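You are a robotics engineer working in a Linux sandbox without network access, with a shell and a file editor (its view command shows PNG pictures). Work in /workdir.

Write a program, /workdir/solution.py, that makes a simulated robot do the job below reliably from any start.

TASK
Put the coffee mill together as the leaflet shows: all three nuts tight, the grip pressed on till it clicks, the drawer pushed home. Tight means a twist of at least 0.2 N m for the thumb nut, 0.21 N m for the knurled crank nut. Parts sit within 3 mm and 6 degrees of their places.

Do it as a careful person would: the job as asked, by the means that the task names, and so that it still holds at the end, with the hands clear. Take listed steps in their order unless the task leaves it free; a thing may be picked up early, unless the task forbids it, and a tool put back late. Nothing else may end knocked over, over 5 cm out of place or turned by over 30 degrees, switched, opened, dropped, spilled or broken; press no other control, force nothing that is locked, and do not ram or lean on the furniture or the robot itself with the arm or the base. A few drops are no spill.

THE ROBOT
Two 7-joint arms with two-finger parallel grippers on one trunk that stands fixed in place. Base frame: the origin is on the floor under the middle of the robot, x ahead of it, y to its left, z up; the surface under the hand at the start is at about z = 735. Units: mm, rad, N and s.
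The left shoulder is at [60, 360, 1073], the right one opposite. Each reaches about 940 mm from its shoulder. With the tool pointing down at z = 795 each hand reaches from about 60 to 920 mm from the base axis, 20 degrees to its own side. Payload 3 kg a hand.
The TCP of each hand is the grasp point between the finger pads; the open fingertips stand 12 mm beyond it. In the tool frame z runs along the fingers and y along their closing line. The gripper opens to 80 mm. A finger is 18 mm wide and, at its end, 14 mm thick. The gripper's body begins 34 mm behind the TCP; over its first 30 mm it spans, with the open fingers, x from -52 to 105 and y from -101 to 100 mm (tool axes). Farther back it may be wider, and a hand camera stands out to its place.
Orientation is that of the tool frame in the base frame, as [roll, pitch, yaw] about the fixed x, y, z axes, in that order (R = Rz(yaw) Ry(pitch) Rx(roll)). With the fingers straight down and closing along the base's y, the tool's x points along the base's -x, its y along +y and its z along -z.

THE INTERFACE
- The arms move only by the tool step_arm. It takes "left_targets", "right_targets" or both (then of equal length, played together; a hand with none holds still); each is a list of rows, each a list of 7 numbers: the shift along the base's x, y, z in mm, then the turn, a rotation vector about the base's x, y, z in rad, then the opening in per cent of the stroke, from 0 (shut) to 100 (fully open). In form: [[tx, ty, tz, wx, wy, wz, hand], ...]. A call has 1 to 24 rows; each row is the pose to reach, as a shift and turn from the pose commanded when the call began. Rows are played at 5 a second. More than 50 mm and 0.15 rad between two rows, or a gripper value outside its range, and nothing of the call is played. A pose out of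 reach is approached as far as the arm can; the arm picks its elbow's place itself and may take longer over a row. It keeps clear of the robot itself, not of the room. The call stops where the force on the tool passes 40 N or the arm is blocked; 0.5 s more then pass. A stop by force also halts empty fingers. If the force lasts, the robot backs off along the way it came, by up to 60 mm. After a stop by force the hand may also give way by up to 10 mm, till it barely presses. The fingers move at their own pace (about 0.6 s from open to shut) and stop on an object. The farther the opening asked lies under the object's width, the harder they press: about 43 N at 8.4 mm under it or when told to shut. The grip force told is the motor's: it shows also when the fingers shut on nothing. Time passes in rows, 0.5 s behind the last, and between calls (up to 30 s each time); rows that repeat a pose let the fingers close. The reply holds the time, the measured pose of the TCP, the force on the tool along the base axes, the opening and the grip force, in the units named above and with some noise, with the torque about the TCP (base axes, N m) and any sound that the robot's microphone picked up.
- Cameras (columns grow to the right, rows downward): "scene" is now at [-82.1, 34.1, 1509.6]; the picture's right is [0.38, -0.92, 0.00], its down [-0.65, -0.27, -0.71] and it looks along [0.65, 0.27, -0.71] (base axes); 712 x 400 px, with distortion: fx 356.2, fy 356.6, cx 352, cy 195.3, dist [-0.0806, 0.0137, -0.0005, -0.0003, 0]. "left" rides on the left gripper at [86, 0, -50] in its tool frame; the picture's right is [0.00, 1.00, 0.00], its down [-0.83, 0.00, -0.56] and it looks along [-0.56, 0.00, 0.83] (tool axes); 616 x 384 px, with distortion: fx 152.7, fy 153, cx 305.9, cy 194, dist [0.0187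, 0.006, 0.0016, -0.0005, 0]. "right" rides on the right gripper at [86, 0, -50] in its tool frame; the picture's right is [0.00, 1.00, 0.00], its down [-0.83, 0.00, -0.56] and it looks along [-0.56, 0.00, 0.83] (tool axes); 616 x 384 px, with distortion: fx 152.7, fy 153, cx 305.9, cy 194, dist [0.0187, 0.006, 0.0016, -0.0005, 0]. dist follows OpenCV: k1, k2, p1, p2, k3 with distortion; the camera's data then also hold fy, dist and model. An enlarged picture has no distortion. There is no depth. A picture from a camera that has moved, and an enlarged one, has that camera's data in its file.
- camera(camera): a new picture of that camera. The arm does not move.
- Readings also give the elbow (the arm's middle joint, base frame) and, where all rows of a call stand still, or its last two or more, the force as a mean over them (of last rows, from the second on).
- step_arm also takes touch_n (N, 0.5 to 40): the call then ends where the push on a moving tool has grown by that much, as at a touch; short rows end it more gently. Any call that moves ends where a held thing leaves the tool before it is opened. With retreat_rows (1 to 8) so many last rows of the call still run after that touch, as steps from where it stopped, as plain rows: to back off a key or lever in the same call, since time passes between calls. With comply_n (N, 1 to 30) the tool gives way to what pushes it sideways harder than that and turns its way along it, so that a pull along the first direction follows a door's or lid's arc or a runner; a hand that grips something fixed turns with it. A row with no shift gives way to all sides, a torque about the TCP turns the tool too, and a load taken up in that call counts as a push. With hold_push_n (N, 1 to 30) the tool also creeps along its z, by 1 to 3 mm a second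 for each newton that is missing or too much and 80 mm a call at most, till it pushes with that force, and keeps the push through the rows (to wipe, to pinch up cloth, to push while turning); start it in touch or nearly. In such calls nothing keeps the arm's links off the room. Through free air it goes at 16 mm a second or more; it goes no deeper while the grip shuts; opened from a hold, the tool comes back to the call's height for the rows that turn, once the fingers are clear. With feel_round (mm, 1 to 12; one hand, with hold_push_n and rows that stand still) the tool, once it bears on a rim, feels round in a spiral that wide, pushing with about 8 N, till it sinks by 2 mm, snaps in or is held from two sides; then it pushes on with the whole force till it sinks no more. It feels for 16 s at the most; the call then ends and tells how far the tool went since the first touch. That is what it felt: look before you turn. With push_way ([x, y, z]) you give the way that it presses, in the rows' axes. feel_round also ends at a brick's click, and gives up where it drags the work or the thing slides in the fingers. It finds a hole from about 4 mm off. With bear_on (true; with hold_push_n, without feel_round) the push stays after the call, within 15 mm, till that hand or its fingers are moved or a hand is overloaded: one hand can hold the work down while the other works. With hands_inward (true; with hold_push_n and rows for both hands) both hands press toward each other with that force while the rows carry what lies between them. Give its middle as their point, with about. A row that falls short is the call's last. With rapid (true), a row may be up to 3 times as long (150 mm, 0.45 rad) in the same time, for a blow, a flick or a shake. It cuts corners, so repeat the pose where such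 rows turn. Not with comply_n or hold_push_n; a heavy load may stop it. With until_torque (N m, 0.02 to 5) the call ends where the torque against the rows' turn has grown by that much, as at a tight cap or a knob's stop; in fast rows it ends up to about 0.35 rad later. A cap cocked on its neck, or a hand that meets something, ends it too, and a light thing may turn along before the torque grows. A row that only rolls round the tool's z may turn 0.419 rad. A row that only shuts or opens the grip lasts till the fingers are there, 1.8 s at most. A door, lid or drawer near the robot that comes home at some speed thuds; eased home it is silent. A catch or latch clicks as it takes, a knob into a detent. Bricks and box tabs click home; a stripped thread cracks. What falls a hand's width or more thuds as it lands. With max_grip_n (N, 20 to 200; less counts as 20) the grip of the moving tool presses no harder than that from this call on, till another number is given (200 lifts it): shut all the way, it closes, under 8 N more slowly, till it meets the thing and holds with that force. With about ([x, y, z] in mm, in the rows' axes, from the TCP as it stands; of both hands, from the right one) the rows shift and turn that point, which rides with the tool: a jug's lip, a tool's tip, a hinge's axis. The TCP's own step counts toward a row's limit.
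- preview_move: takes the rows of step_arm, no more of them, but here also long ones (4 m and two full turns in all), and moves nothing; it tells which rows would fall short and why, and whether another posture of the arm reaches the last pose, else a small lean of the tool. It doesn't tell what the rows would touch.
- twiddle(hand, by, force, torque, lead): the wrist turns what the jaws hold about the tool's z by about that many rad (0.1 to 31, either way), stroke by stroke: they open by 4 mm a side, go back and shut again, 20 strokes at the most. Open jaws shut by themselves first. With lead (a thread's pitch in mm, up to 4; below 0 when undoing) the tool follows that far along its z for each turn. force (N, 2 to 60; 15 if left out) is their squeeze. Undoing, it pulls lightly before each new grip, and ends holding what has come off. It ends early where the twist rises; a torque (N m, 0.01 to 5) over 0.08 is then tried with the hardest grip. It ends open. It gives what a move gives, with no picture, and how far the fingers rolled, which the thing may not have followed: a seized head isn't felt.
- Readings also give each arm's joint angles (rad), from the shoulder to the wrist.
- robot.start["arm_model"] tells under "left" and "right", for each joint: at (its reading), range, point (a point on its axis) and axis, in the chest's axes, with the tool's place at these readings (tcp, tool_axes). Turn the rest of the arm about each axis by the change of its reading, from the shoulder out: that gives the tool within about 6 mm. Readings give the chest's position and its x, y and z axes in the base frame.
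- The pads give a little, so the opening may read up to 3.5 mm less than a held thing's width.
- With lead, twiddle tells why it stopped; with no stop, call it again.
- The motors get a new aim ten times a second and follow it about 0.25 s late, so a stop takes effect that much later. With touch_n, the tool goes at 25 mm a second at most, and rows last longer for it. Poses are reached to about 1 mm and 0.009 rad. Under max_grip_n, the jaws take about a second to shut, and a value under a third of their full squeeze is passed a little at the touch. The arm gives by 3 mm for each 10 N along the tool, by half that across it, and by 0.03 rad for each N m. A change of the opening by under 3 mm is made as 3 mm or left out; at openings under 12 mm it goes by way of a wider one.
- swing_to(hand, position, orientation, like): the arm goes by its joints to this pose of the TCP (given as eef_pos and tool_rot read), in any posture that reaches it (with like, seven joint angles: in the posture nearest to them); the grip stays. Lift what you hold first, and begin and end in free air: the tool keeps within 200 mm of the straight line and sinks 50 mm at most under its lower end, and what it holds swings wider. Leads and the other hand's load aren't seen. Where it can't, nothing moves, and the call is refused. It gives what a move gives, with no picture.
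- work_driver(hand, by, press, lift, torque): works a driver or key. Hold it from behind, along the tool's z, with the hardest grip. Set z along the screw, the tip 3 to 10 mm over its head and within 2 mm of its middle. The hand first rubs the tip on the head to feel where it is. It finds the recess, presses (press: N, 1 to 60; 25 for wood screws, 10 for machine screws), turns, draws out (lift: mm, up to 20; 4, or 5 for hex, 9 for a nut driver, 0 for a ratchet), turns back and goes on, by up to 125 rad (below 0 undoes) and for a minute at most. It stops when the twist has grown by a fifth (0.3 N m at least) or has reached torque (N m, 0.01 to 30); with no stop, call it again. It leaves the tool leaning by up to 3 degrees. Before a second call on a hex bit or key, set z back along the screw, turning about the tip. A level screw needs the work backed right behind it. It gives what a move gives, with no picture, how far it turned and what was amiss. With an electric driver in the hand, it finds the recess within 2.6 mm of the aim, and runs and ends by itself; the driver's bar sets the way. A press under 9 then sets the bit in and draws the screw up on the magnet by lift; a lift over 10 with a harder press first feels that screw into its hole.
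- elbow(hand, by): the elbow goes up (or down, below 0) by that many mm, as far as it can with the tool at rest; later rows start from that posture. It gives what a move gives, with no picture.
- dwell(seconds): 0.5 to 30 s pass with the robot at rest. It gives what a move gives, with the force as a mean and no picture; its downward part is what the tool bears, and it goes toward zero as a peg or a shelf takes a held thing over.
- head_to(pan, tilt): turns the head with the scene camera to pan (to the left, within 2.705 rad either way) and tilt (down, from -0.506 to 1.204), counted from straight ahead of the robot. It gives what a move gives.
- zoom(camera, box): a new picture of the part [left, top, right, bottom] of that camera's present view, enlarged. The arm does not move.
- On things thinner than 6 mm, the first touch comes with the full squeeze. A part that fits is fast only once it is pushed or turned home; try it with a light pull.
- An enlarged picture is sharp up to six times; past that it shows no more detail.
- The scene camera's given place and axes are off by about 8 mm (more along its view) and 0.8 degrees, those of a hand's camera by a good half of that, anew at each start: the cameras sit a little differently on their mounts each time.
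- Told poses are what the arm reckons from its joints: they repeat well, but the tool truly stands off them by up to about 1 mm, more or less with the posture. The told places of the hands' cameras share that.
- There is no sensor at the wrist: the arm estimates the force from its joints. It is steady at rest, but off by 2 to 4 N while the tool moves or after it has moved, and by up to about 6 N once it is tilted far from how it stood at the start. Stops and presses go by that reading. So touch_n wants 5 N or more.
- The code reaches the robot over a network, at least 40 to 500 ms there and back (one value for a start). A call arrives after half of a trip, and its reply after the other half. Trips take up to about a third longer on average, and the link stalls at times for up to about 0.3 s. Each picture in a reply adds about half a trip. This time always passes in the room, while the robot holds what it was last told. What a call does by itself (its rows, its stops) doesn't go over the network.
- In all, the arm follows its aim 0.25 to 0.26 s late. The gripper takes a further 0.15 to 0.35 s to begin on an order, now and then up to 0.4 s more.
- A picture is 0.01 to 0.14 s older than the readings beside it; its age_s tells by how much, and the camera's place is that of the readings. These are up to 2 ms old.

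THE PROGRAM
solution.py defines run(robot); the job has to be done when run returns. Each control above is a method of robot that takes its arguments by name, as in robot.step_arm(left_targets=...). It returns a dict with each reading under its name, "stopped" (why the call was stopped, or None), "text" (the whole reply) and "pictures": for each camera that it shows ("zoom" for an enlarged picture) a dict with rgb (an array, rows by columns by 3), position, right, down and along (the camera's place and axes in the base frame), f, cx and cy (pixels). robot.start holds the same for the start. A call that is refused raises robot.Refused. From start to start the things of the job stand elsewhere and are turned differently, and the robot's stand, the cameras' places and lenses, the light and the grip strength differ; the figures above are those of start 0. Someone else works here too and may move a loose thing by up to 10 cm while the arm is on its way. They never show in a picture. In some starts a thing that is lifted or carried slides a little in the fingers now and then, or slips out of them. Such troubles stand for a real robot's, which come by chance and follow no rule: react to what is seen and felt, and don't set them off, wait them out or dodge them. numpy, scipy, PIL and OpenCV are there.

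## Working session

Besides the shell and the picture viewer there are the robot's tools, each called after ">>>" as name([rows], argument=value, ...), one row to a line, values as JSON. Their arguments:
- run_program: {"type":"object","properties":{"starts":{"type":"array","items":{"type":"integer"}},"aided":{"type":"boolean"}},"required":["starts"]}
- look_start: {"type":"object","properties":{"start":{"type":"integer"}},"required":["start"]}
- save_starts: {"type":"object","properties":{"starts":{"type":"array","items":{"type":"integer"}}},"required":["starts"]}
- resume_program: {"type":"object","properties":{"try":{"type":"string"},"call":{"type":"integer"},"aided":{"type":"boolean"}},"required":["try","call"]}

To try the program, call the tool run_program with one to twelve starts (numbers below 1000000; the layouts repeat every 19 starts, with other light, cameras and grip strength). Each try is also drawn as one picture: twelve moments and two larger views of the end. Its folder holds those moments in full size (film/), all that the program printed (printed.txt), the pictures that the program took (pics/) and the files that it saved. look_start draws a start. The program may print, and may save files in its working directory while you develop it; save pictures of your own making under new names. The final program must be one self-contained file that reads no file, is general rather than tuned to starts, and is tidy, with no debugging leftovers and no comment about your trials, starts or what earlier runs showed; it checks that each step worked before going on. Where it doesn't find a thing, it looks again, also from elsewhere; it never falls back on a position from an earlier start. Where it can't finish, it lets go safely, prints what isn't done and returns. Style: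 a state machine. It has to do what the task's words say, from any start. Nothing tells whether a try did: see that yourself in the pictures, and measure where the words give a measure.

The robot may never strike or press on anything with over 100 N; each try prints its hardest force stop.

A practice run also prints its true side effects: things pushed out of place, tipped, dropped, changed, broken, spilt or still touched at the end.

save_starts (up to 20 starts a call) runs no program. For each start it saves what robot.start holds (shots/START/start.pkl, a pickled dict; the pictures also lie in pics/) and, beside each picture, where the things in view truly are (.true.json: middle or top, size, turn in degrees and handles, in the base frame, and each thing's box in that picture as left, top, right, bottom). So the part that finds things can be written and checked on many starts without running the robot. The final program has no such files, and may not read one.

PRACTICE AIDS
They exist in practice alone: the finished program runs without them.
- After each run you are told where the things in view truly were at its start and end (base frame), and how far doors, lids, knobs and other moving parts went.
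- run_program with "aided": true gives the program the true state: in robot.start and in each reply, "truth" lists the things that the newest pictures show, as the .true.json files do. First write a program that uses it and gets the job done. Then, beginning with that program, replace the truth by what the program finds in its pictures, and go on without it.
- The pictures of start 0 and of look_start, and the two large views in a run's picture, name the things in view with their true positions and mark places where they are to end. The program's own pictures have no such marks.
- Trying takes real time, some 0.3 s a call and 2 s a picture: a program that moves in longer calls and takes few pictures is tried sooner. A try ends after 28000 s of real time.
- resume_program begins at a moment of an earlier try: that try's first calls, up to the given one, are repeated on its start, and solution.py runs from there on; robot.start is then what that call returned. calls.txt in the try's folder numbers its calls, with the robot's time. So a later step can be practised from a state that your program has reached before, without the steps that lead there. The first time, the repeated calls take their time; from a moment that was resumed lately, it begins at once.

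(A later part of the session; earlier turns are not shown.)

```bash
cd /workdir; python3 - <<'E'
import json,pickle,numpy as np,cv2
for s in range(19):
    d={}
    for c in ['scene','left','right']:
        for t in json.load(open(f'shots/{s}/pics/000_{c}.true.json'))['things']:
            d[(t['name'],tuple(t['centre']))]=t
    st=pickle.load(open(f'shots/{s}/start.pkl','rb'))
    print('---',s,st['left_eef_pos'],st['right_eef_pos'],st['chest position'],st['head pan, tilt'],st['left_tool_rot'],st['right_tool_rot'])
    for k,t in sorted(d.items()):
        if 'size' in t: print('  ',t['name'],t['centre'],t['size'],t['yaw'],t['tilt'],t['foot_top_z'])
        elif 'top' in t['name']: print('  ',t['name'],t['centre'])
ims=[]
for s in range(19):
    ims.append(cv2.imread(f'shots/{s}/pics/000_scene.png'))
ims.append(ims[0]*0)
for k in range(0,20,6):
    sub=ims[k:k+6]
    while len(sub)<6: sub.append(ims[0]*0)
    cv2.imwrite(f'/tmp/m{k}.png',np.vstack([np.hstack(sub[i:i+2]) for i in (0,2,4)]))
E
```

```text
--- 0 [440.6, 515.9, 1026.1] [408.7, 36.4, 1059.8] [-0.0, -0.1, 1072.9] [0.394, 0.785] [3.142, 0.0, -3.142] [3.141, 0.0, 3.14]
   bearing bridge [416.0, 692.0, 740.0] [142.0, 22.0, 10.0] -78.0 0 [735.0, 745.0]
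   brass mill hopper [619.0, 771.0, 757.0] [88.0, 88.0, 45.0] 122.0 0 [735.0, 780.0]
   burr spindle [636.0, 631.0, 804.0] [27.0, 27.0, 126.0] -102.0 0 [741.0, 867.0]
   coffee mill case [547.0, 468.0, 808.0] [160.0, 132.0, 147.0] 179.0 0 [735.0, 882.0]
   crank grip [571.0, 121.0, 752.0] [31.0, 31.0, 34.0] 9.0 0 [735.0, 769.0]
   knurled crank nut [610.0, 280.0, 745.0] [30.0, 29.0, 20.0] -130.0 0 [735.0, 755.0]
   mill crank [684.0, 20.0, 748.0] [103.0, 22.0, 27.0] -81.0 0 [735.0, 762.0]
   ring burr [541.0, 595.0, 748.0] [56.0, 41.0, 27.0] 174.0 0 [735.0, 762.0]
   sit-stand table top [696.0, 445.0, 688.0]
   spindle block [636.0, 631.0, 742.0] [70.0, 70.0, 14.0] -102.0 0 [735.0, 749.0]
   thumb nut [506.0, 114.0, 742.0] [27.0, 26.0, 15.0] -45.0 0 [735.0, 750.0]
   thumb nut [536.0, 314.0, 742.0] [27.0, 26.0, 15.0] 99.0 0 [735.0, 750.0]
   wooden mill drawer [700.0, 383.0, 754.0] [67.0, 120.0, 39.0] -179.0 0 [735.0, 774.0]
--- 1 [220.7, 748.3, 1010.6] [484.9, 10.8, 1105.3] [0.0, 0.1, 1073.0] [0.442, 0.862] [3.14, 0.0, 3.14] [3.141, 0.0, -3.141]
   bearing bridge [473.0, 698.0, 740.0] [142.0, 22.0, 10.0] 64.0 0 [735.0, 745.0]
   brass mill hopper [588.0, 759.0, 757.0] [88.0, 88.0, 45.0] -167.0 0 [735.0, 780.0]
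   burr spindle [551.0, 479.0, 804.0] [27.0, 27.0, 126.0] -87.0 0 [741.0, 867.0]
   coffee mill case [788.0, 288.0, 808.0] [160.0, 132.0, 147.0] -103.0 0 [735.0, 882.0]
   crank grip [594.0, -65.0, 752.0] [31.0, 31.0, 34.0] -109.0 0 [735.0, 769.0]
   knurled crank nut [652.0, 36.0, 745.0] [30.0, 29.0, 20.0] 165.0 0 [735.0, 755.0]
   mill crank [544.0, 190.0, 748.0] [103.0, 22.0, 27.0] 0.0 0 [735.0, 762.0]
   ring burr [669.0, 590.0, 748.0] [56.0, 41.0, 27.0] -47.0 0 [735.0, 762.0]
   thumb nut [460.0, 69.0, 742.0] [27.0, 26.0, 15.0] -16.0 0 [735.0, 750.0]
   thumb nut [469.0, -88.0, 742.0] [27.0, 26.0, 15.0] 136.0 0 [735.0, 750.0]
   wooden mill drawer [561.0, 332.0, 754.0] [67.0, 120.0, 39.0] -71.0 0 [735.0, 774.0]
--- 2 [399.3, 572.8, 1081.9] [408.7, 38.1, 1083.1] [0.1, 0.1, 1072.9] [0.295, 0.841] [3.141, 0.0, -3.141] [-3.14, -0.002, 3.138]
   bearing bridge [479.0, 548.0, 740.0] [142.0, 22.0, 10.0] 78.0 0 [735.0, 745.0]
   brass mill hopper [611.0, 743.0, 757.0] [88.0, 88.0, 45.0] 163.0 0 [735.0, 780.0]
   burr spindle [654.0, 555.0, 804.0] [27.0, 27.0, 126.0] -89.0 0 [741.0, 867.0]
   coffee mill case [626.0, 311.0, 808.0] [160.0, 132.0, 147.0] -163.0 0 [735.0, 882.0]
   crank grip [458.0, 85.0, 752.0] [31.0, 31.0, 34.0] -107.0 0 [735.0, 769.0]
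   knurled crank nut [396.0, 183.0, 745.0] [30.0, 29.0, 20.0] 21.0 0 [735.0, 755.0]
   mill crank [637.0, -55.0, 748.0] [103.0, 22.0, 27.0] -12.0 0 [735.0, 762.0]
   ring burr [459.0, 700.0, 748.0] [56.0, 41.0, 27.0] 71.0 0 [735.0, 762.0]
   spindle block [654.0, 555.0, 742.0] [70.0, 70.0, 14.0] -89.0 0 [735.0, 749.0]
   thumb nut [584.0, 64.0, 742.0] [27.0, 26.0, 15.0] 51.0 0 [735.0, 750.0]
   thumb nut [718.0, 156.0, 742.0] [27.0, 26.0, 15.0] -121.0 0 [735.0, 750.0]
   wooden mill drawer [436.0, 376.0, 754.0] [67.0, 120.0, 39.0] 177.0 0 [735.0, 774.0]
--- 3 [395.4, 411.8, 1047.9] [548.8, 19.9, 1076.8] [-0.2, -0.1, 1073.1] [0.267, 0.805] [3.141, 0.002, -3.14] [3.142, 0.0, 3.142]
   bearing bridge [690.0, 681.0, 740.0] [142.0, 22.0, 10.0] -56.0 0 [735.0, 745.0]
   brass mill hopper [558.0, 753.0, 757.0] [88.0, 88.0, 45.0] -146.0 0 [735.0, 780.0]
   burr spindle [577.0, 527.0, 804.0] [27.0, 27.0, 126.0] -79.0 0 [741.0, 867.0]
   coffee mill case [768.0, 334.0, 808.0] [160.0, 132.0, 147.0] -124.0 0 [735.0, 882.0]
   crank grip [463.0, 44.0, 752.0] [31.0, 31.0, 34.0] -156.0 0 [735.0, 769.0]
   knurled crank nut [493.0, 245.0, 745.0] [30.0, 29.0, 20.0] 175.0 0 [735.0, 755.0]
   mill crank [580.0, 101.0, 748.0] [103.0, 22.0, 27.0] -61.0 0 [735.0, 762.0]
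   ring burr [488.0, 385.0, 748.0] [56.0, 41.0, 27.0] -129.0 0 [735.0, 762.0]
   spindle block [577.0, 527.0, 742.0] [70.0, 70.0, 14.0] -79.0 0 [735.0, 749.0]
   thumb nut [546.0, 261.0, 742.0] [27.0, 26.0, 15.0] 162.0 0 [735.0, 750.0]
   thumb nut [751.0, -8.0, 742.0] [27.0, 26.0, 15.0] -94.0 0 [735.0, 750.0]
   wooden mill drawer [720.0, 148.0, 754.0] [67.0, 120.0, 39.0] 125.0 0 [735.0, 774.0]
--- 4 [359.2, 384.5, 1101.0] [483.8, 29.3, 1019.8] [-0.0, -0.2, 1072.9] [0.29, 0.784] [-3.141, 0.0, -3.142] [-3.141, -0.002, -3.14]
   bearing bridge [558.0, 744.0, 740.0] [142.0, 22.0, 10.0] 34.0 0 [735.0, 745.0]
   brass mill hopper [493.0, 560.0, 757.0] [88.0, 88.0, 45.0] -102.0 0 [735.0, 780.0]
   burr spindle [631.0, 594.0, 804.0] [27.0, 27.0, 126.0] -106.0 0 [741.0, 867.0]
   coffee mill case [671.0, 388.0, 808.0] [160.0, 132.0, 147.0] 26.0 0 [735.0, 882.0]
   crank grip [451.0, 302.0, 752.0] [31.0, 31.0, 34.0] -98.0 0 [735.0, 769.0]
   knurled crank nut [550.0, 149.0, 745.0] [30.0, 29.0, 20.0] -94.0 0 [735.0, 755.0]
   mill crank [709.0, 45.0, 748.0] [103.0, 22.0, 27.0] 163.0 0 [735.0, 762.0]
   ring burr [537.0, 253.0, 748.0] [56.0, 41.0, 27.0] 6.0 0 [735.0, 762.0]
   thumb nut [495.0, -91.0, 742.0] [27.0, 26.0, 15.0] -87.0 0 [735.0, 750.0]
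   thumb nut [495.0, 426.0, 742.0] [27.0, 26.0, 15.0] 124.0 0 [735.0, 750.0]
   wooden mill drawer [789.0, 208.0, 754.0] [67.0, 120.0, 39.0] -87.0 0 [735.0, 774.0]
--- 5 [367.5, 518.3, 1010.6] [554.8, 2.2, 1059.5] [-0.0, -0.1, 1073.0] [0.309, 0.784] [-3.141, 0.0, 3.142] [3.142, 0.0, 3.142]
   bearing bridge [602.0, 698.0, 740.0] [142.0, 22.0, 10.0] 23.0 0 [735.0, 745.0]
   brass mill hopper [469.0, 489.0, 757.0] [88.0, 88.0, 45.0] -124.0 0 [735.0, 780.0]
   burr spindle [595.0, 522.0, 804.0] [27.0, 27.0, 126.0] -93.0 0 [741.0, 867.0]
   coffee mill case [685.0, 387.0, 808.0] [160.0, 132.0, 147.0] -92.0 0 [735.0, 882.0]
   crank grip [608.0, 12.0, 752.0] [31.0, 31.0, 34.0] -84.0 0 [735.0, 769.0]
   knurled crank nut [725.0, -81.0, 745.0] [30.0, 29.0, 20.0] -129.0 0 [735.0, 755.0]
   mill crank [643.0, 154.0, 748.0] [103.0, 22.0, 27.0] -58.0 0 [735.0, 762.0]
   ring burr [726.0, 540.0, 748.0] [56.0, 41.0, 27.0] -13.0 0 [735.0, 762.0]
   spindle block [595.0, 522.0, 742.0] [70.0, 70.0, 14.0] -93.0 0 [735.0, 749.0]
   thumb nut [505.0, -12.0, 742.0] [27.0, 26.0, 15.0] -130.0 0 [735.0, 750.0]
   thumb nut [544.0, 247.0, 742.0] [27.0, 26.0, 15.0] -57.0 0 [735.0, 750.0]
   wooden mill drawer [487.0, 358.0, 754.0] [67.0, 120.0, 39.0] 79.0 0 [735.0, 774.0]
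--- 6 [396.2, 445.8, 1026.1] [407.6, 45.5, 1086.3] [0.2, -0.1, 1072.9] [0.468, 0.82] [-3.142, 0.0, 3.142] [-3.141, 0.0, -3.14]
   bearing bridge [629.0, 722.0, 740.0] [142.0, 22.0, 10.0] 103.0 0 [735.0, 745.0]
   brass mill hopper [410.0, 524.0, 757.0] [88.0, 88.0, 45.0] -64.0 0 [735.0, 780.0]
   burr spindle [522.0, 588.0, 804.0] [27.0, 27.0, 126.0] -93.0 0 [741.0, 867.0]
   coffee mill case [614.0, 419.0, 808.0] [160.0, 132.0, 147.0] -174.0 0 [735.0, 882.0]
   crank grip [633.0, 51.0, 752.0] [31.0, 31.0, 34.0] 125.0 0 [735.0, 769.0]
   knurled crank nut [428.0, 423.0, 745.0] [30.0, 29.0, 20.0] -33.0 0 [735.0, 755.0]
   mill crank [446.0, 226.0, 748.0] [103.0, 22.0, 27.0] -79.0 0 [735.0, 762.0]
   ring burr [608.0, 585.0, 748.0] [56.0, 41.0, 27.0] -79.0 0 [735.0, 762.0]
   spindle block [522.0, 588.0, 742.0] [70.0, 70.0, 14.0] -93.0 0 [735.0, 749.0]
   thumb nut [464.0, 101.0, 742.0] [27.0, 26.0, 15.0] 62.0 0 [735.0, 750.0]
   thumb nut [549.0, 273.0, 742.0] [27.0, 26.0, 15.0] -19.0 0 [735.0, 750.0]
   wooden mill drawer [667.0, 229.0, 754.0] [67.0, 120.0, 39.0] -139.0 0 [735.0, 774.0]
--- 7 [359.1, 432.0, 1077.1] [566.3, 33.0, 1018.8] [-0.1, -0.0, 1073.0] [0.459, 0.808] [-3.141, 0.004, -3.14] [-3.142, 0.0, 3.14]
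   bearing bridge [430.0, 696.0, 740.0] [142.0, 22.0, 10.0] 113.0 0 [735.0, 745.0]
   brass mill hopper [539.0, 672.0, 757.0] [88.0, 88.0, 45.0] 14.0 0 [735.0, 780.0]
   burr spindle [675.0, 582.0, 804.0] [27.0, 27.0, 126.0] -123.0 0 [741.0, 867.0]
   coffee mill case [626.0, 369.0, 808.0] [160.0, 132.0, 147.0] 5.0 0 [735.0, 882.0]
   crank grip [553.0, 45.0, 752.0] [31.0, 31.0, 34.0] -4.0 0 [735.0, 769.0]
   knurled crank nut [536.0, 104.0, 745.0] [30.0, 29.0, 20.0] -125.0 0 [735.0, 755.0]
   mill crank [443.0, 137.0, 748.0] [103.0, 22.0, 27.0] 84.0 0 [735.0, 762.0]
   ring burr [582.0, 848.0, 748.0] [56.0, 41.0, 27.0] -116.0 0 [735.0, 762.0]
   thumb nut [510.0, 230.0, 742.0] [27.0, 26.0, 15.0] -20.0 0 [735.0, 750.0]
   thumb nut [786.0, 331.0, 742.0] [27.0, 26.0, 15.0] 143.0 0 [735.0, 750.0]
   wooden mill drawer [794.0, 136.0, 754.0] [67.0, 120.0, 39.0] -54.0 0 [735.0, 774.0]
--- 8 [357.2, 373.6, 1113.4] [533.0, 14.3, 1104.4] [-0.2, -0.1, 1072.9] [0.375, 0.831] [-3.141, 0.0, 3.141] [3.141, 0.0, -3.142]
   bearing bridge [461.0, 805.0, 740.0] [142.0, 22.0, 10.0] -30.0 0 [735.0, 745.0]
   brass mill hopper [699.0, 640.0, 757.0] [88.0, 88.0, 45.0] -15.0 0 [735.0, 780.0]
   burr spindle [554.0, 575.0, 804.0] [27.0, 27.0, 126.0] -64.0 0 [741.0, 867.0]
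   coffee mill case [483.0, 439.0, 808.0] [160.0, 132.0, 147.0] 2.0 0 [735.0, 882.0]
   crank grip [530.0, -54.0, 752.0] [31.0, 31.0, 34.0] 2.0 0 [735.0, 769.0]
   knurled crank nut [419.0, 186.0, 745.0] [30.0, 29.0, 20.0] -142.0 0 [735.0, 755.0]
   mill crank [456.0, 57.0, 748.0] [103.0, 22.0, 27.0] 82.0 0 [735.0, 762.0]
   ring burr [442.0, 641.0, 748.0] [56.0, 41.0, 27.0] 166.0 0 [735.0, 762.0]
   thumb nut [520.0, 88.0, 742.0] [27.0, 26.0, 15.0] -140.0 0 [735.0, 750.0]
   thumb nut [705.0, 477.0, 742.0] [27.0, 26.0, 15.0] -146.0 0 [735.0, 750.0]
   wooden mill drawer [709.0, 310.0, 754.0] [67.0, 120.0, 39.0] 43.0 0 [735.0, 774.0]
--- 9 [386.6, 517.4, 1049.0] [406.9, 54.9, 1098.0] [0.0, 0.0, 1073.0] [0.372, 0.801] [-3.141, 0.0, 3.141] [-3.141, 0.0, -3.141]
   bearing bridge [506.0, 715.0, 740.0] [142.0, 22.0, 10.0] 84.0 0 [735.0, 745.0]
   brass mill hopper [761.0, 693.0, 757.0] [88.0, 88.0, 45.0] 100.0 0 [735.0, 780.0]
   burr spindle [662.0, 551.0, 804.0] [27.0, 27.0, 126.0] -98.0 0 [741.0, 867.0]
   coffee mill case [587.0, 388.0, 808.0] [160.0, 132.0, 147.0] 32.0 0 [735.0, 882.0]
   crank grip [665.0, -105.0, 752.0] [31.0, 31.0, 34.0] -107.0 0 [735.0, 769.0]
   knurled crank nut [699.0, 1.0, 745.0] [30.0, 29.0, 20.0] 120.0 0 [735.0, 755.0]
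   mill crank [497.0, 123.0, 748.0] [103.0, 22.0, 27.0] -111.0 0 [735.0, 762.0]
   ring burr [575.0, 611.0, 748.0] [56.0, 41.0, 27.0] -98.0 0 [735.0, 762.0]
   spindle block [662.0, 551.0, 742.0] [70.0, 70.0, 14.0] -98.0 0 [735.0, 749.0]
   thumb nut [720.0, 84.0, 742.0] [27.0, 26.0, 15.0] -4.0 0 [735.0, 750.0]
   thumb nut [850.0, 170.0, 742.0] [27.0, 26.0, 15.0] -147.0 0 [735.0, 750.0]
   wooden mill drawer [689.0, 198.0, 754.0] [67.0, 120.0, 39.0] -74.0 0 [735.0, 774.0]
--- 10 [379.3, 356.9, 1070.4] [407.8, 46.4, 1074.9] [0.1, 0.2, 1072.9] [0.211, 0.766] [-3.142, -0.002, -3.14] [3.141, 0.001, -3.14]
   bearing bridge [544.0, 493.0, 740.0] [142.0, 22.0, 10.0] 61.0 0 [735.0, 745.0]
   brass mill hopper [691.0, 667.0, 757.0] [88.0, 88.0, 45.0] 69.0 0 [735.0, 780.0]
   burr spindle [761.0, 544.0, 804.0] [27.0, 27.0, 126.0] -115.0 0 [741.0, 867.0]
   coffee mill case [698.0, 341.0, 808.0] [160.0, 132.0, 147.0] -167.0 0 [735.0, 882.0]
   crank grip [610.0, 222.0, 752.0] [31.0, 31.0, 34.0] -43.0 0 [735.0, 769.0]
   knurled crank nut [544.0, 75.0, 745.0] [30.0, 29.0, 20.0] 7.0 0 [735.0, 755.0]
   mill crank [576.0, -12.0, 748.0] [103.0, 22.0, 27.0] -86.0 0 [735.0, 762.0]
   ring burr [555.0, 325.0, 748.0] [56.0, 41.0, 27.0] 19.0 0 [735.0, 762.0]
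   thumb nut [598.0, 153.0, 742.0] [27.0, 26.0, 15.0] 16.0 0 [735.0, 750.0]
   thumb nut [802.0, 38.0, 742.0] [27.0, 26.0, 15.0] -73.0 0 [735.0, 750.0]
   wooden mill drawer [734.0, 178.0, 754.0] [67.0, 120.0, 39.0] 66.0 0 [735.0, 774.0]
--- 11 [405.6, 535.4, 1056.7] [483.7, 36.8, 1074.6] [-0.3, 0.0, 1072.9] [0.389, 0.813] [-3.141, 0.0, -3.141] [3.142, 0.0, -3.142]
   bearing bridge [460.0, 674.0, 740.0] [142.0, 22.0, 10.0] -83.0 0 [735.0, 745.0]
   brass mill hopper [730.0, 454.0, 757.0] [88.0, 88.0, 45.0] -11.0 0 [735.0, 780.0]
   burr spindle [581.0, 528.0, 804.0] [27.0, 27.0, 126.0] -93.0 0 [741.0, 867.0]
   coffee mill case [524.0, 401.0, 808.0] [160.0, 132.0, 147.0] 176.0 0 [735.0, 882.0]
   crank grip [696.0, 340.0, 752.0] [31.0, 31.0, 34.0] 69.0 0 [735.0, 769.0]
   knurled crank nut [693.0, 148.0, 745.0] [30.0, 29.0, 20.0] -164.0 0 [735.0, 755.0]
   mill crank [629.0, 287.0, 748.0] [103.0, 22.0, 27.0] 3.0 0 [735.0, 762.0]
   ring burr [561.0, 647.0, 748.0] [56.0, 41.0, 27.0] -58.0 0 [735.0, 762.0]
   spindle block [581.0, 528.0, 742.0] [70.0, 70.0, 14.0] -93.0 0 [735.0, 749.0]
   thumb nut [456.0, 142.0, 742.0] [27.0, 26.0, 15.0] 102.0 0 [735.0, 750.0]
   thumb nut [638.0, 184.0, 742.0] [27.0, 26.0, 15.0] -81.0 0 [735.0, 750.0]
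   wooden mill drawer [726.0, -96.0, 754.0] [67.0, 120.0, 39.0] 35.0 0 [735.0, 774.0]
--- 12 [484.4, 487.4, 1028.5] [520.0, 2.1, 1034.4] [-0.1, 0.1, 1072.9] [0.38, 0.817] [3.142, 0.0, 3.142] [-3.142, 0.0, 3.14]
   bearing bridge [493.0, 704.0, 740.0] [142.0, 22.0, 10.0] 134.0 0 [735.0, 745.0]
   brass mill hopper [683.0, 698.0, 757.0] [88.0, 88.0, 45.0] 73.0 0 [735.0, 780.0]
   burr spindle [565.0, 532.0, 804.0] [27.0, 27.0, 126.0] -90.0 0 [741.0, 867.0]
   coffee mill case [642.0, 372.0, 808.0] [160.0, 132.0, 147.0] -39.0 0 [735.0, 882.0]
   crank grip [593.0, 86.0, 752.0] [31.0, 31.0, 34.0] -61.0 0 [735.0, 769.0]
   knurled crank nut [565.0, 207.0, 745.0] [30.0, 29.0, 20.0] -123.0 0 [735.0, 755.0]
   mill crank [503.0, 116.0, 748.0] [103.0, 22.0, 27.0] 149.0 0 [735.0, 762.0]
   ring burr [466.0, 427.0, 748.0] [56.0, 41.0, 27.0] 26.0 0 [735.0, 762.0]
   spindle block [565.0, 532.0, 742.0] [70.0, 70.0, 14.0] -90.0 0 [735.0, 749.0]
   thumb nut [483.0, -81.0, 742.0] [27.0, 26.0, 15.0] 148.0 0 [735.0, 750.0]
   thumb nut [500.0, 9.0, 742.0] [27.0, 26.0, 15.0] 15.0 0 [735.0, 750.0]
   wooden mill drawer [721.0, 132.0, 754.0] [67.0, 120.0, 39.0] 106.0 0 [735.0, 774.0]
--- 13 [375.3, 446.4, 1036.3] [409.0, 32.1, 1074.0] [0.0, 0.0, 1073.1] [0.449, 0.84] [-3.142, 0.0, 3.141] [3.141, -0.002, 3.14]
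   bearing bridge [482.0, 693.0, 740.0] [142.0, 22.0, 10.0] 91.0 0 [735.0, 745.0]
   brass mill hopper [479.0, 829.0, 757.0] [88.0, 88.0, 45.0] 2.0 0 [735.0, 780.0]
   burr spindle [595.0, 732.0, 804.0] [27.0, 27.0, 126.0] -88.0 0 [741.0, 867.0]
   coffee mill case [618.0, 496.0, 808.0] [160.0, 132.0, 147.0] -87.0 0 [735.0, 882.0]
   crank grip [426.0, 455.0, 752.0] [31.0, 31.0, 34.0] 43.0 0 [735.0, 769.0]
   knurled crank nut [472.0, 282.0, 745.0] [30.0, 29.0, 20.0] -27.0 0 [735.0, 755.0]
   mill crank [643.0, 343.0, 748.0] [103.0, 22.0, 27.0] 60.0 0 [735.0, 762.0]
   ring burr [494.0, 522.0, 748.0] [56.0, 41.0, 27.0] -89.0 0 [735.0, 762.0]
   thumb nut [396.0, 50.0, 742.0] [27.0, 26.0, 15.0] 7.0 0 [735.0, 750.0]
   thumb nut [580.0, 635.0, 742.0] [27.0, 26.0, 15.0] 73.0 0 [735.0, 750.0]
   wooden mill drawer [591.0, 118.0, 754.0] [67.0, 120.0, 39.0] -166.0 0 [735.0, 774.0]
--- 14 [418.8, 435.8, 1099.7] [478.9, 77.8, 1054.2] [-0.0, 0.0, 1073.2] [0.508, 0.85] [3.141, -0.002, 3.14] [-3.141, 0.0, 3.141]
   bearing bridge [458.0, 813.0, 740.0] [142.0, 22.0, 10.0] 143.0 0 [735.0, 745.0]
   brass mill hopper [633.0, 706.0, 757.0] [88.0, 88.0, 45.0] -125.0 0 [735.0, 780.0]
   burr spindle [637.0, 546.0, 804.0] [27.0, 27.0, 126.0] -86.0 0 [741.0, 867.0]
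   coffee mill case [615.0, 409.0, 808.0] [160.0, 132.0, 147.0] -2.0 0 [735.0, 882.0]
   crank grip [640.0, 240.0, 752.0] [31.0, 31.0, 34.0] 3.0 0 [735.0, 769.0]
   knurled crank nut [466.0, 98.0, 745.0] [30.0, 29.0, 20.0] 119.0 0 [735.0, 755.0]
   mill crank [533.0, 267.0, 748.0] [103.0, 22.0, 27.0] -136.0 0 [735.0, 762.0]
   ring burr [499.0, 634.0, 748.0] [56.0, 41.0, 27.0] -20.0 0 [735.0, 762.0]
   spindle block [637.0, 546.0, 742.0] [70.0, 70.0, 14.0] -86.0 0 [735.0, 749.0]
   thumb nut [711.0, 257.0, 742.0] [27.0, 26.0, 15.0] -38.0 0 [735.0, 750.0]
   thumb nut [732.0, 339.0, 742.0] [27.0, 26.0, 15.0] -42.0 0 [735.0, 750.0]
   wooden mill drawer [523.0, -43.0, 754.0] [67.0, 120.0, 39.0] -77.0 0 [735.0, 774.0]
--- 15 [412.3, 492.4, 1012.4] [480.1, 69.0, 1032.7] [0.1, 0.1, 1073.1] [0.339, 0.791] [3.14, 0.002, 3.142] [-3.141, 0.0, 3.141]
   bearing bridge [492.0, 462.0, 740.0] [142.0, 22.0, 10.0] 98.0 0 [735.0, 745.0]
   brass mill hopper [501.0, 712.0, 757.0] [88.0, 88.0, 45.0] 153.0 0 [735.0, 780.0]
   burr spindle [578.0, 525.0, 804.0] [27.0, 27.0, 126.0] -100.0 0 [741.0, 867.0]
   coffee mill case [668.0, 395.0, 808.0] [160.0, 132.0, 147.0] -177.0 0 [735.0, 882.0]
   crank grip [660.0, -82.0, 752.0] [31.0, 31.0, 34.0] 55.0 0 [735.0, 769.0]
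   knurled crank nut [821.0, -23.0, 745.0] [30.0, 29.0, 20.0] 74.0 0 [735.0, 755.0]
   mill crank [632.0, 30.0, 748.0] [103.0, 22.0, 27.0] -121.0 0 [735.0, 762.0]
   ring burr [679.0, 266.0, 748.0] [56.0, 41.0, 27.0] 179.0 0 [735.0, 762.0]
   spindle block [578.0, 525.0, 742.0] [70.0, 70.0, 14.0] -100.0 0 [735.0, 749.0]
   thumb nut [482.0, 290.0, 742.0] [27.0, 26.0, 15.0] 22.0 0 [735.0, 750.0]
   thumb nut [709.0, 206.0, 742.0] [27.0, 26.0, 15.0] -49.0 0 [735.0, 750.0]
   wooden mill drawer [495.0, 148.0, 754.0] [67.0, 120.0, 39.0] -12.0 0 [735.0, 774.0]
--- 16 [463.2, 503.6, 1029.7] [408.4, 46.2, 1105.7] [-0.2, -0.2, 1073.1] [0.429, 0.794] [-3.142, 0.0, 3.142] [3.142, 0.002, -3.142]
   bearing bridge [508.0, 499.0, 740.0] [142.0, 22.0, 10.0] -41.0 0 [735.0, 745.0]
   brass mill hopper [565.0, 825.0, 757.0] [88.0, 88.0, 45.0] -95.0 0 [735.0, 780.0]
   burr spindle [613.0, 642.0, 804.0] [27.0, 27.0, 126.0] -99.0 0 [741.0, 867.0]
   coffee mill case [675.0, 484.0, 808.0] [160.0, 132.0, 147.0] -88.0 0 [735.0, 882.0]
   crank grip [583.0, -28.0, 752.0] [31.0, 31.0, 34.0] -14.0 0 [735.0, 769.0]
   knurled crank nut [809.0, 420.0, 745.0] [30.0, 29.0, 20.0] 96.0 0 [735.0, 755.0]
   mill crank [489.0, 188.0, 748.0] [103.0, 22.0, 27.0] -111.0 0 [735.0, 762.0]
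   ring burr [509.0, 727.0, 748.0] [56.0, 41.0, 27.0] 104.0 0 [735.0, 762.0]
   sit-stand table top [746.0, 445.0, 688.0]
   spindle block [613.0, 642.0, 742.0] [70.0, 70.0, 14.0] -99.0 0 [735.0, 749.0]
   thumb nut [532.0, 334.0, 742.0] [27.0, 26.0, 15.0] 90.0 0 [735.0, 750.0]
   thumb nut [642.0, 324.0, 742.0] [27.0, 26.0, 15.0] 178.0 0 [735.0, 750.0]
   wooden mill drawer [613.0, 190.0, 754.0] [67.0, 120.0, 39.0] -102.0 0 [735.0, 774.0]
--- 17 [408.4, -41.3, 1059.6] [362.9, -426.3, 1070.1] [-0.1, 0.0, 1073.1] [-0.382, 0.796] [3.14, 0.002, -3.138] [3.141, 0.0, 3.139]
   bearing bridge [538.0, 18.0, 740.0] [142.0, 22.0, 10.0] -179.0 0 [735.0, 745.0]
   brass mill hopper [570.0, -474.0, 757.0] [88.0, 88.0, 45.0] -72.0 0 [735.0, 780.0]
   burr spindle [715.0, -340.0, 804.0] [27.0, 27.0, 126.0] -55.0 0 [741.0, 867.0]
   coffee mill case [666.0, -118.0, 808.0] [160.0, 132.0, 147.0] -16.0 0 [735.0, 882.0]
   crank grip [565.0, -648.0, 752.0] [31.0, 31.0, 34.0] -158.0 0 [735.0, 769.0]
   knurled crank nut [491.0, -612.0, 745.0] [30.0, 29.0, 20.0] 81.0 0 [735.0, 755.0]
   mill crank [742.0, -488.0, 748.0] [103.0, 22.0, 27.0] -94.0 0 [735.0, 762.0]
   ring burr [514.0, -172.0, 748.0] [56.0, 41.0, 27.0] -110.0 0 [735.0, 762.0]
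   thumb nut [611.0, -782.0, 742.0] [27.0, 26.0, 15.0] -98.0 0 [735.0, 750.0]
   thumb nut [613.0, -385.0, 742.0] [27.0, 26.0, 15.0] -44.0 0 [735.0, 750.0]
   wooden mill drawer [820.0, -593.0, 754.0] [67.0, 120.0, 39.0] 174.0 0 [735.0, 774.0]
--- 18 [449.7, 498.8, 1008.1] [484.2, 35.3, 1030.7] [0.1, -0.0, 1073.1] [0.222, 0.813] [-3.141, 0.0, -3.14] [3.141, 0.0, 3.141]
   bearing bridge [520.0, 614.0, 740.0] [142.0, 22.0, 10.0] 96.0 0 [735.0, 745.0]
   brass mill hopper [660.0, 611.0, 757.0] [88.0, 88.0, 45.0] -71.0 0 [735.0, 780.0]
   burr spindle [549.0, 479.0, 804.0] [27.0, 27.0, 126.0] -112.0 0 [741.0, 867.0]
   coffee mill case [756.0, 196.0, 808.0] [160.0, 132.0, 147.0] -25.0 0 [735.0, 882.0]
   crank grip [518.0, -95.0, 752.0] [31.0, 31.0, 34.0] -21.0 0 [735.0, 769.0]
   knurled crank nut [532.0, 1.0, 745.0] [30.0, 29.0, 20.0] 168.0 0 [735.0, 755.0]
   mill crank [710.0, 2.0, 748.0] [103.0, 22.0, 27.0] -40.0 0 [735.0, 762.0]
   ring burr [764.0, 384.0, 748.0] [56.0, 41.0, 27.0] -11.0 0 [735.0, 762.0]
   spindle block [549.0, 479.0, 742.0] [70.0, 70.0, 14.0] -112.0 0 [735.0, 749.0]
   thumb nut [445.0, 101.0, 742.0] [27.0, 26.0, 15.0] 123.0 0 [735.0, 750.0]
   thumb nut [622.0, 267.0, 742.0] [27.0, 26.0, 15.0] -63.0 0 [735.0, 750.0]
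   wooden mill drawer [507.0, 276.0, 754.0] [67.0, 120.0, 39.0] -152.0 0 [735.0, 774.0]
```

View /tmp/m0.png

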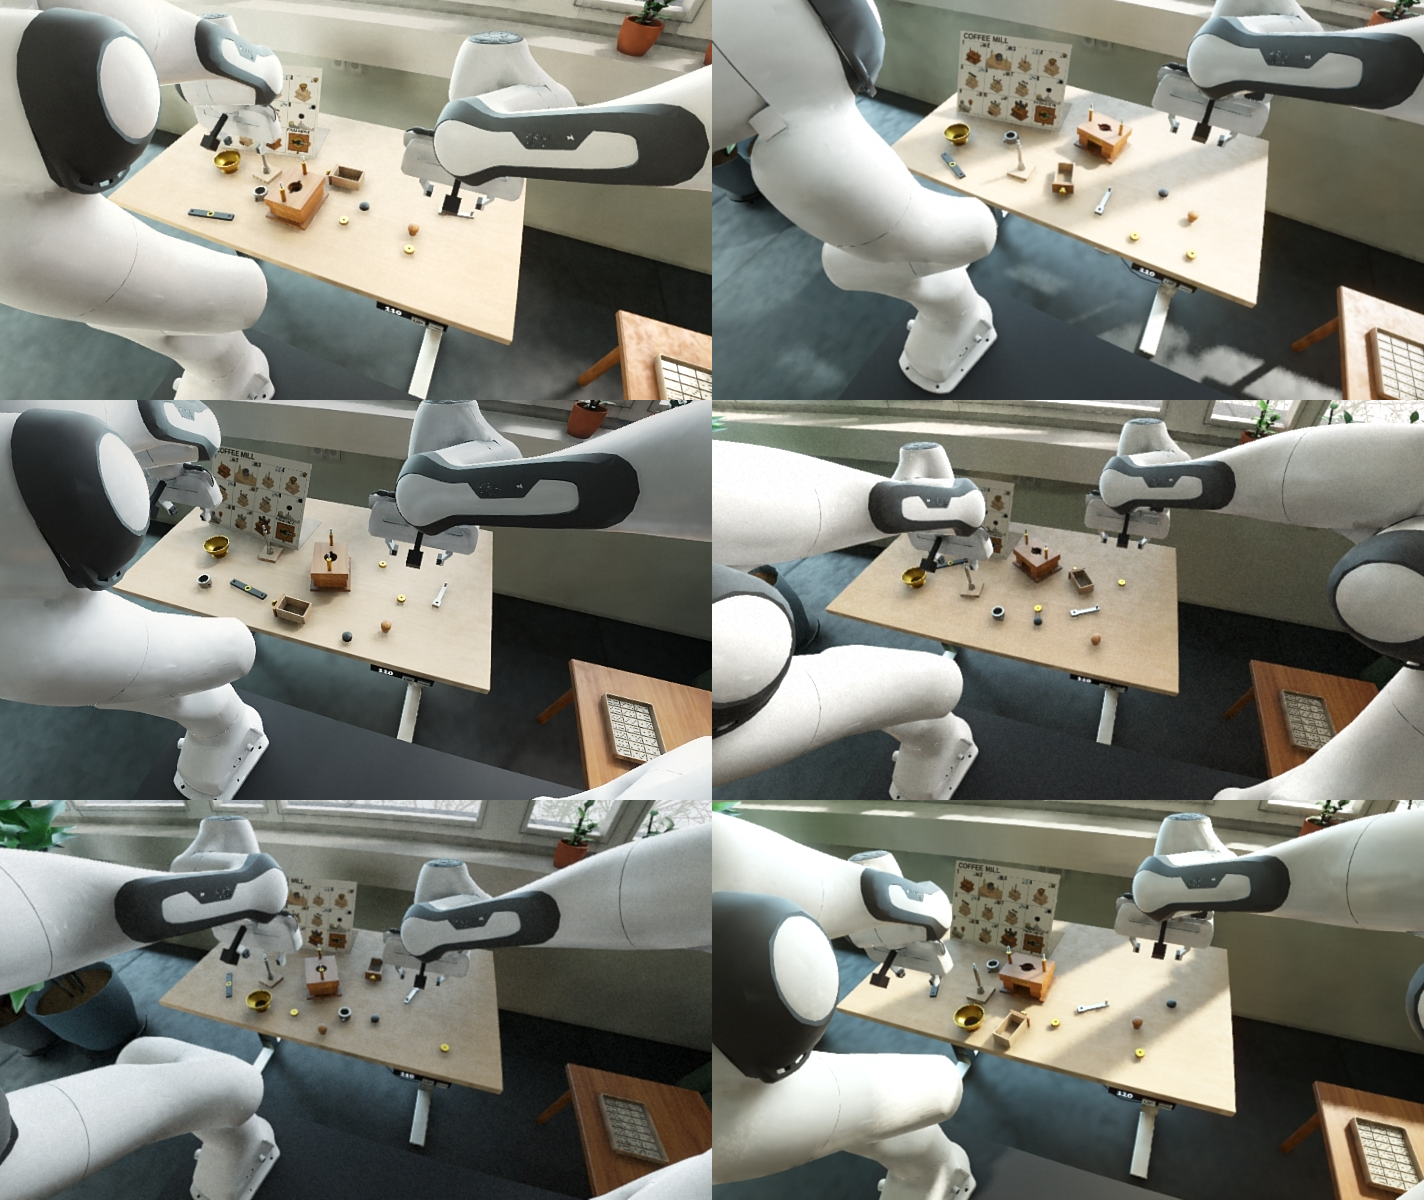

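View /tmp/m6.png

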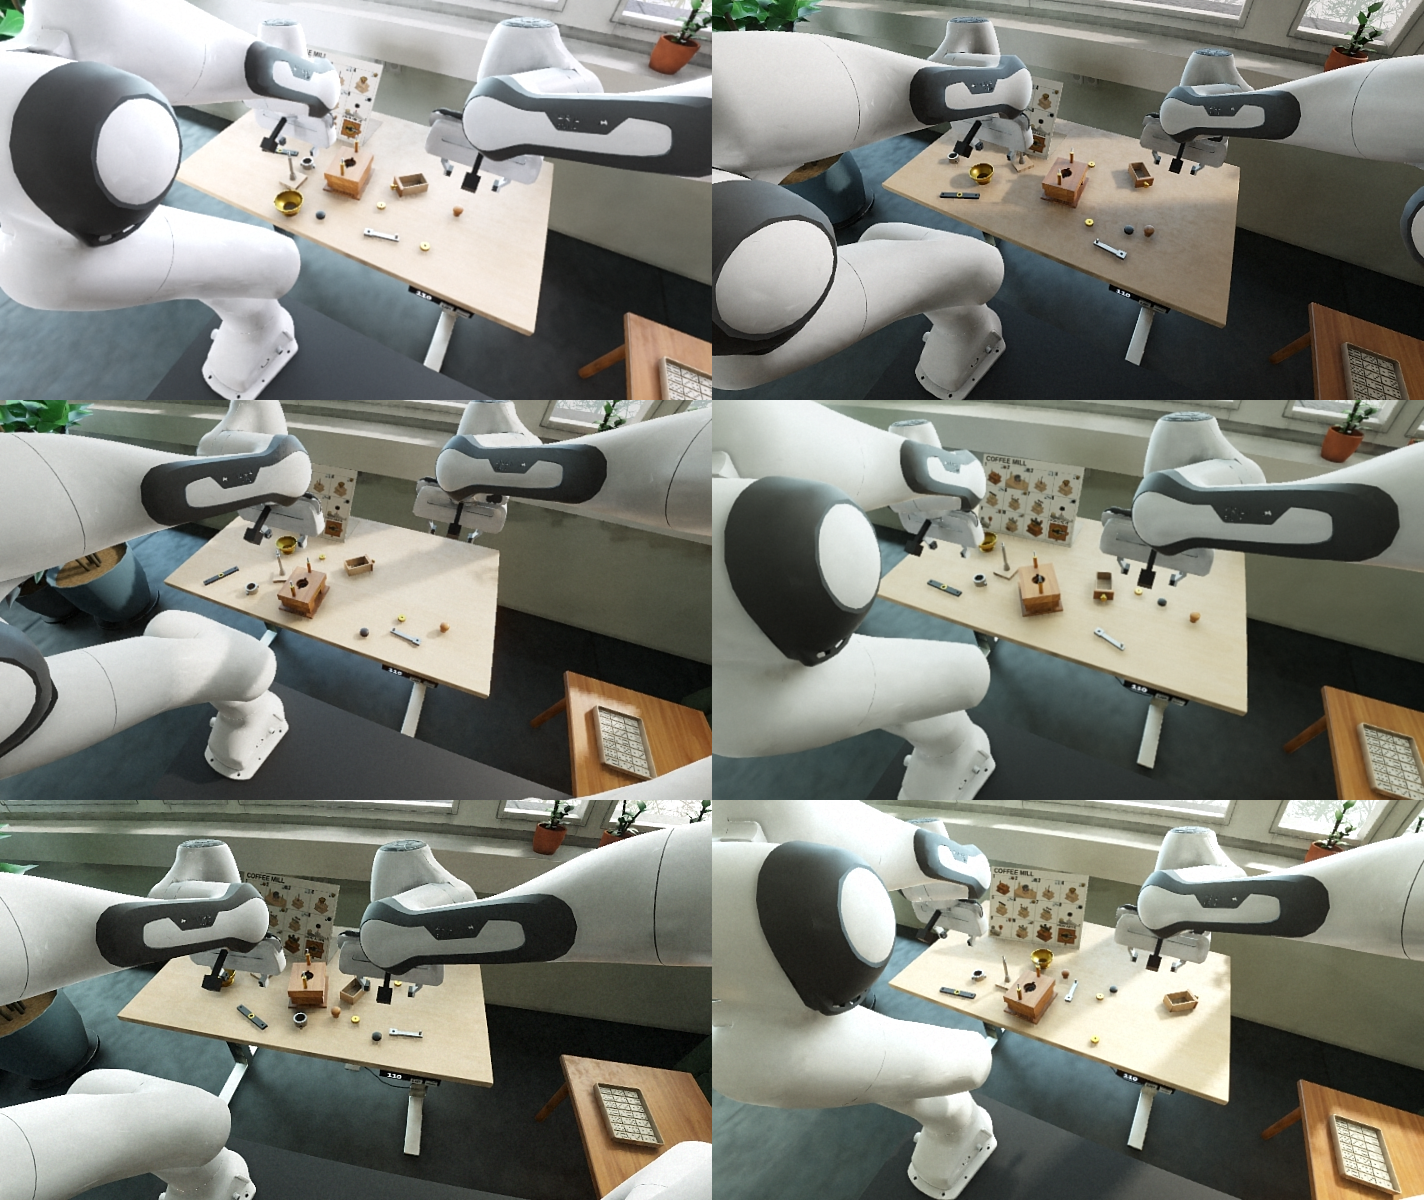

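View /tmp/m12.png

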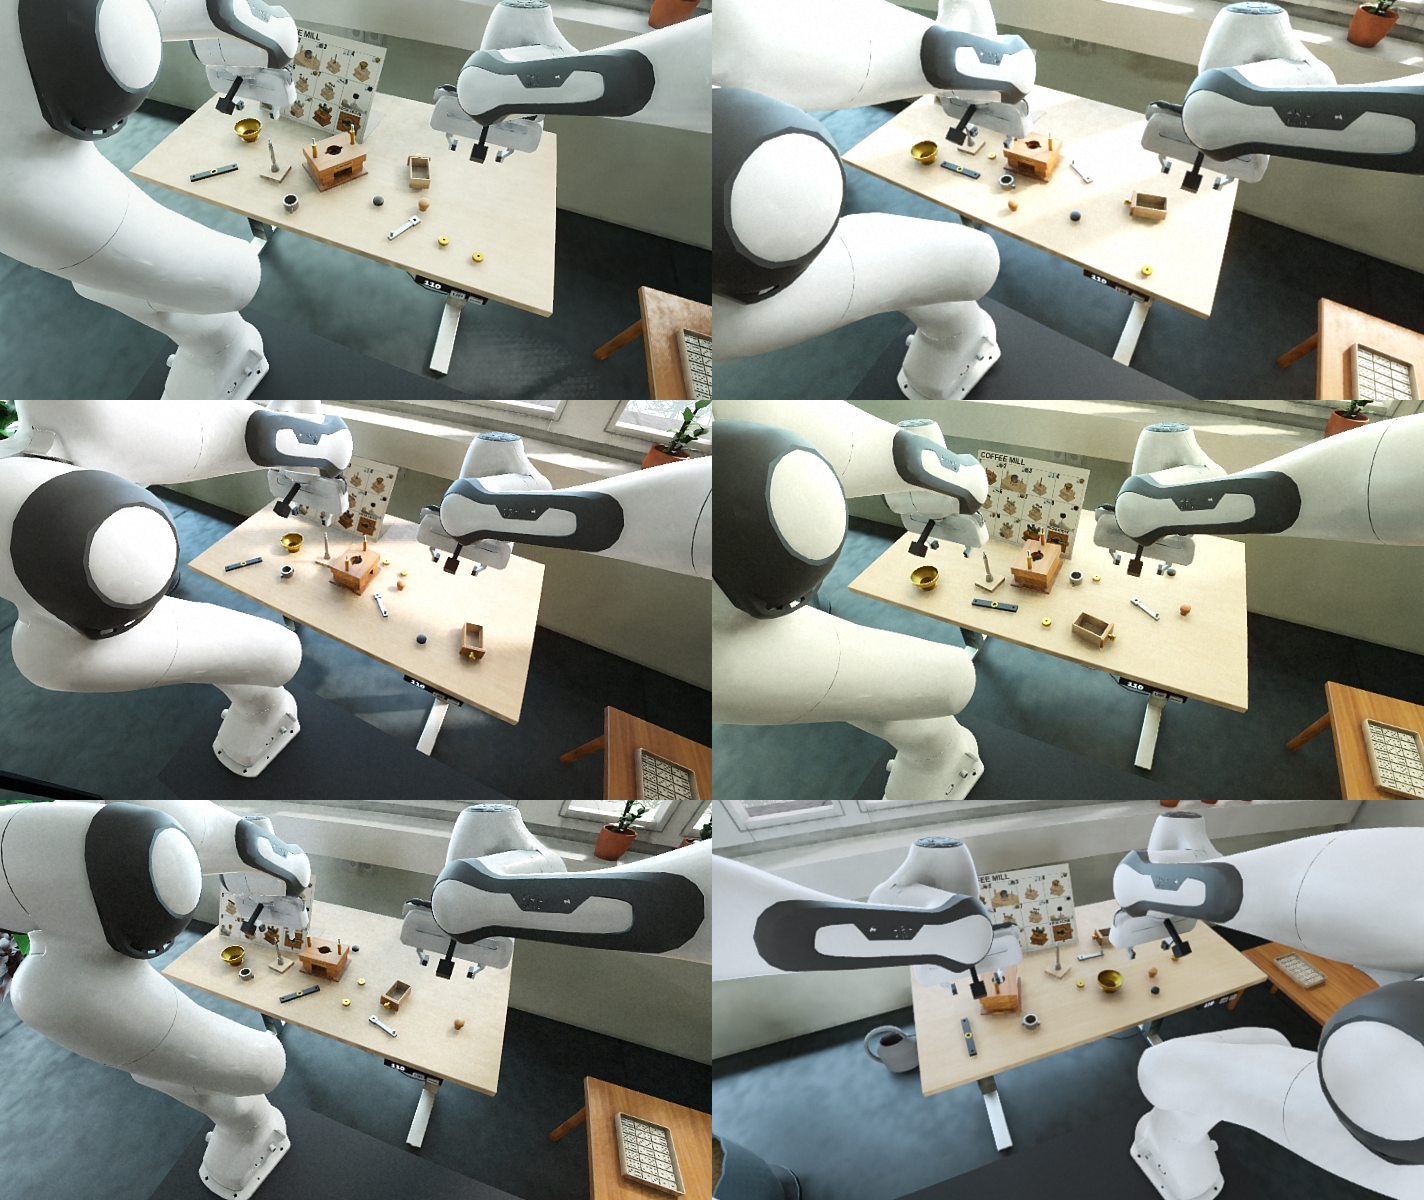

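```bash
cd /workdir; cat > solution.py <<'E'
import numpy as np, cv2, pickle
def save(r,name):
    for c,p in r['pictures'].items():
        cv2.imwrite(f'{name}_{c}.png',p['rgb'][...,::-1])
def run(robot):
    print(robot.start.keys())
    print(robot.start.get('truth'))
    print([a for a in dir(robot)])
    for i,b in enumerate([[240,25,365,140],[244,36,304,76],[300,36,360,80],[244,66,304,104],[300,70,360,110],[242,92,302,132],[296,96,358,136],
         [355,105,425,170],[270,125,340,190],[225,115,285,185],[330,155,420,220],[410,180,500,270]]):
        r=robot.zoom(camera='scene',box=b)
        print(r['text'], {k:(v if k!='rgb' else v.shape) for k,v in r['pictures']['zoom'].items()})
        save(r,f'z{i}')
E
```

```text
(no output)
```

>>> run_program(starts=[1], aided=true)

```text
start 1: the program ran to its end; ended at 3 s after 12 calls; force stops 0; side effects: none; picture: runs/002_start1/film.png
truly, at the start (base frame, mm): coffee mill case middle [788.0, 288.0, 808.0], turned -103.0 degrees; ring burr middle [669.0, 590.0, 748.0], turned -47.0 degrees; burr spindle middle [551.0, 479.0, 804.0], turned -87.0 degrees; brass mill hopper middle [588.0, 759.0, 757.0], turned -167.0 degrees; bearing bridge middle [473.0, 698.0, 740.0], turned 64.0 degrees; mill crank middle [544.0, 190.0, 748.0], turned 0.0 degrees; wooden mill drawer middle [561.0, 332.0, 754.0], turned -71.0 degrees; thumb nut middle [460.0, 69.0, 742.0], turned -16.0 degrees; thumb nut middle [469.0, -88.0, 742.0], turned 136.0 degrees; knurled crank nut middle [652.0, 36.0, 745.0], turned 165.0 degrees; crank grip middle [594.0, -65.0, 752.0], turned -109.0 degrees; table up button middle [395.0, -60.0, 692.0], slid to -0.0 (shut 0.0, open 2.0); table down button middle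 [395.0, -103.0, 692.0], slid to -0.0 (shut 0.0, open 2.0)
truly, at the end (base frame, mm): coffee mill case middle [788.0, 288.0, 808.0], turned -103.0 degrees; ring burr middle [669.0, 590.0, 748.0], turned -47.0 degrees; burr spindle middle [551.0, 479.0, 804.0], turned -87.0 degrees; brass mill hopper middle [588.0, 759.0, 757.0], turned -167.0 degrees; bearing bridge middle [473.0, 698.0, 740.0], turned 64.0 degrees; mill crank middle [544.0, 190.0, 748.0], turned 0.0 degrees; wooden mill drawer middle [561.0, 332.0, 754.0], turned -71.0 degrees; thumb nut middle [460.0, 69.0, 742.0], turned -16.0 degrees; thumb nut middle [469.0, -88.0, 742.0], turned 136.0 degrees; knurled crank nut middle [652.0, 36.0, 745.0], turned 165.0 degrees; crank grip middle [594.0, -65.0, 752.0], turned -109.0 degrees; table up button middle [395.0, -60.0, 692.0], slid to -0.0 (shut 0.0, open 2.0); table down button middle [395.0, -103.0, 692.0], slid to -0.0 (shut 0.0, open 2.0)
truly, parts that move: table up button slides from 0 (shut) to 2 (open) mm: -0 at the start, -0 to -0 on the way, -0 at the end; table down button slides from 0 (shut) to 2 (open) mm: -0 at the start, -0 to -0 on the way, -0 at the end
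 3329.6, 'cx': 1146.2, 'cy': 1312.9, 'age_s': 0.092, 'rgb': (398, 712, 3)}
9.65 times; it has an f, cx and cy of its own {'position': array([ -87.8,   36. , 1502.9]), 'right': array([ 0.4266, -0.9044,  0.    ]), 'down': array([-0.6869, -0.324 , -0.6505]), 'along': array([ 0.5884,  0.2776, -0.7595]), 'f': 3224.1, 'cx': 570.9, 'cy': 1223.6, 'age_s': 0.099, 'rgb': (398, 712, 3)}
9.63 times; it has an f, cx and cy of its own {'position': array([ -87.8,   36. , 1502.9]), 'right': array([ 0.4266, -0.9044,  0.    ]), 'down': array([-0.6869, -0.324 , -0.6505]), 'along': array([ 0.5884,  0.2776, -0.7595]), 'f': 3216.8, 'cx': 1136.1, 'cy': 1009.0, 'age_s': 0.083, 'rgb': (398, 712, 3)}
9.79 times; it has an f, cx and cy of its own {'position': array([ -87.8,   36. , 1502.9]), 'right': array([ 0.4266, -0.9044,  0.    ]), 'down': array([-0.6869, -0.324 , -0.6505]), 'along': array([ 0.5884,  0.2776, -0.7595]), 'f': 3268.5, 'cx': 602.6, 'cy': 978.7, 'age_s': 0.101, 'rgb': (398, 712, 3)}
6.04 times; it has an f, cx and cy of its own {'position': array([ -87.8,   36. , 1502.9]), 'right': array([ 0.4266, -0.9044,  0.    ]), 'down': array([-0.6869, -0.324 , -0.6505]), 'along': array([ 0.5884,  0.2776, -0.7595]), 'f': 2018.5, 'cx': 124.1, 'cy': 550.3, 'age_s': 0.075, 'rgb': (398, 712, 3)}
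6.08 times; it has an f, cx and cy of its own {'position': array([ -87.8,   36. , 1502.9]), 'right': array([ 0.4266, -0.9044,  0.    ]), 'down': array([-0.6869, -0.324 , -0.6505]), 'along': array([ 0.5884,  0.2776, -0.7595]), 'f': 2030.0, 'cx': 643.7, 'cy': 429.9, 'age_s': 0.092, 'rgb': (398, 712, 3)}
5.59 times; it has an f, cx and cy of its own {'position': array([ -87.8,   36. , 1502.9]), 'right': array([ 0.4266, -0.9044,  0.    ]), 'down': array([-0.6869, -0.324 , -0.6505]), 'along': array([ 0.5884,  0.2776, -0.7595]), 'f': 1867.7, 'cx': 904.5, 'cy': 455.5, 'age_s': 0.099, 'rgb': (398, 712, 3)}
6.10 times; it has an f, cx and cy of its own {'position': array([ -87.8,   36. , 1502.9]), 'right': array([ 0.4266, -0.9044,  0.    ]), 'down': array([-0.6869, -0.324 , -0.6505]), 'along': array([ 0.5884,  0.2776, -0.7595]), 'f': 2035.8, 'cx': 214.7, 'cy': 246.5, 'age_s': 0.083, 'rgb': (398, 712, 3)}
4.34 times; it has an f, cx and cy of its own {'position': array([ -87.8,   36. , 1502.9]), 'right': array([ 0.4266, -0.9044,  0.    ]), 'down': array([-0.6869, -0.324 , -0.6505]), 'along': array([ 0.5884,  0.2776, -0.7595]), 'f': 1449.7, 'cx': -98.2, 'cy': 67.1, 'age_s': 0.09, 'rgb': (398, 712, 3)}
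```

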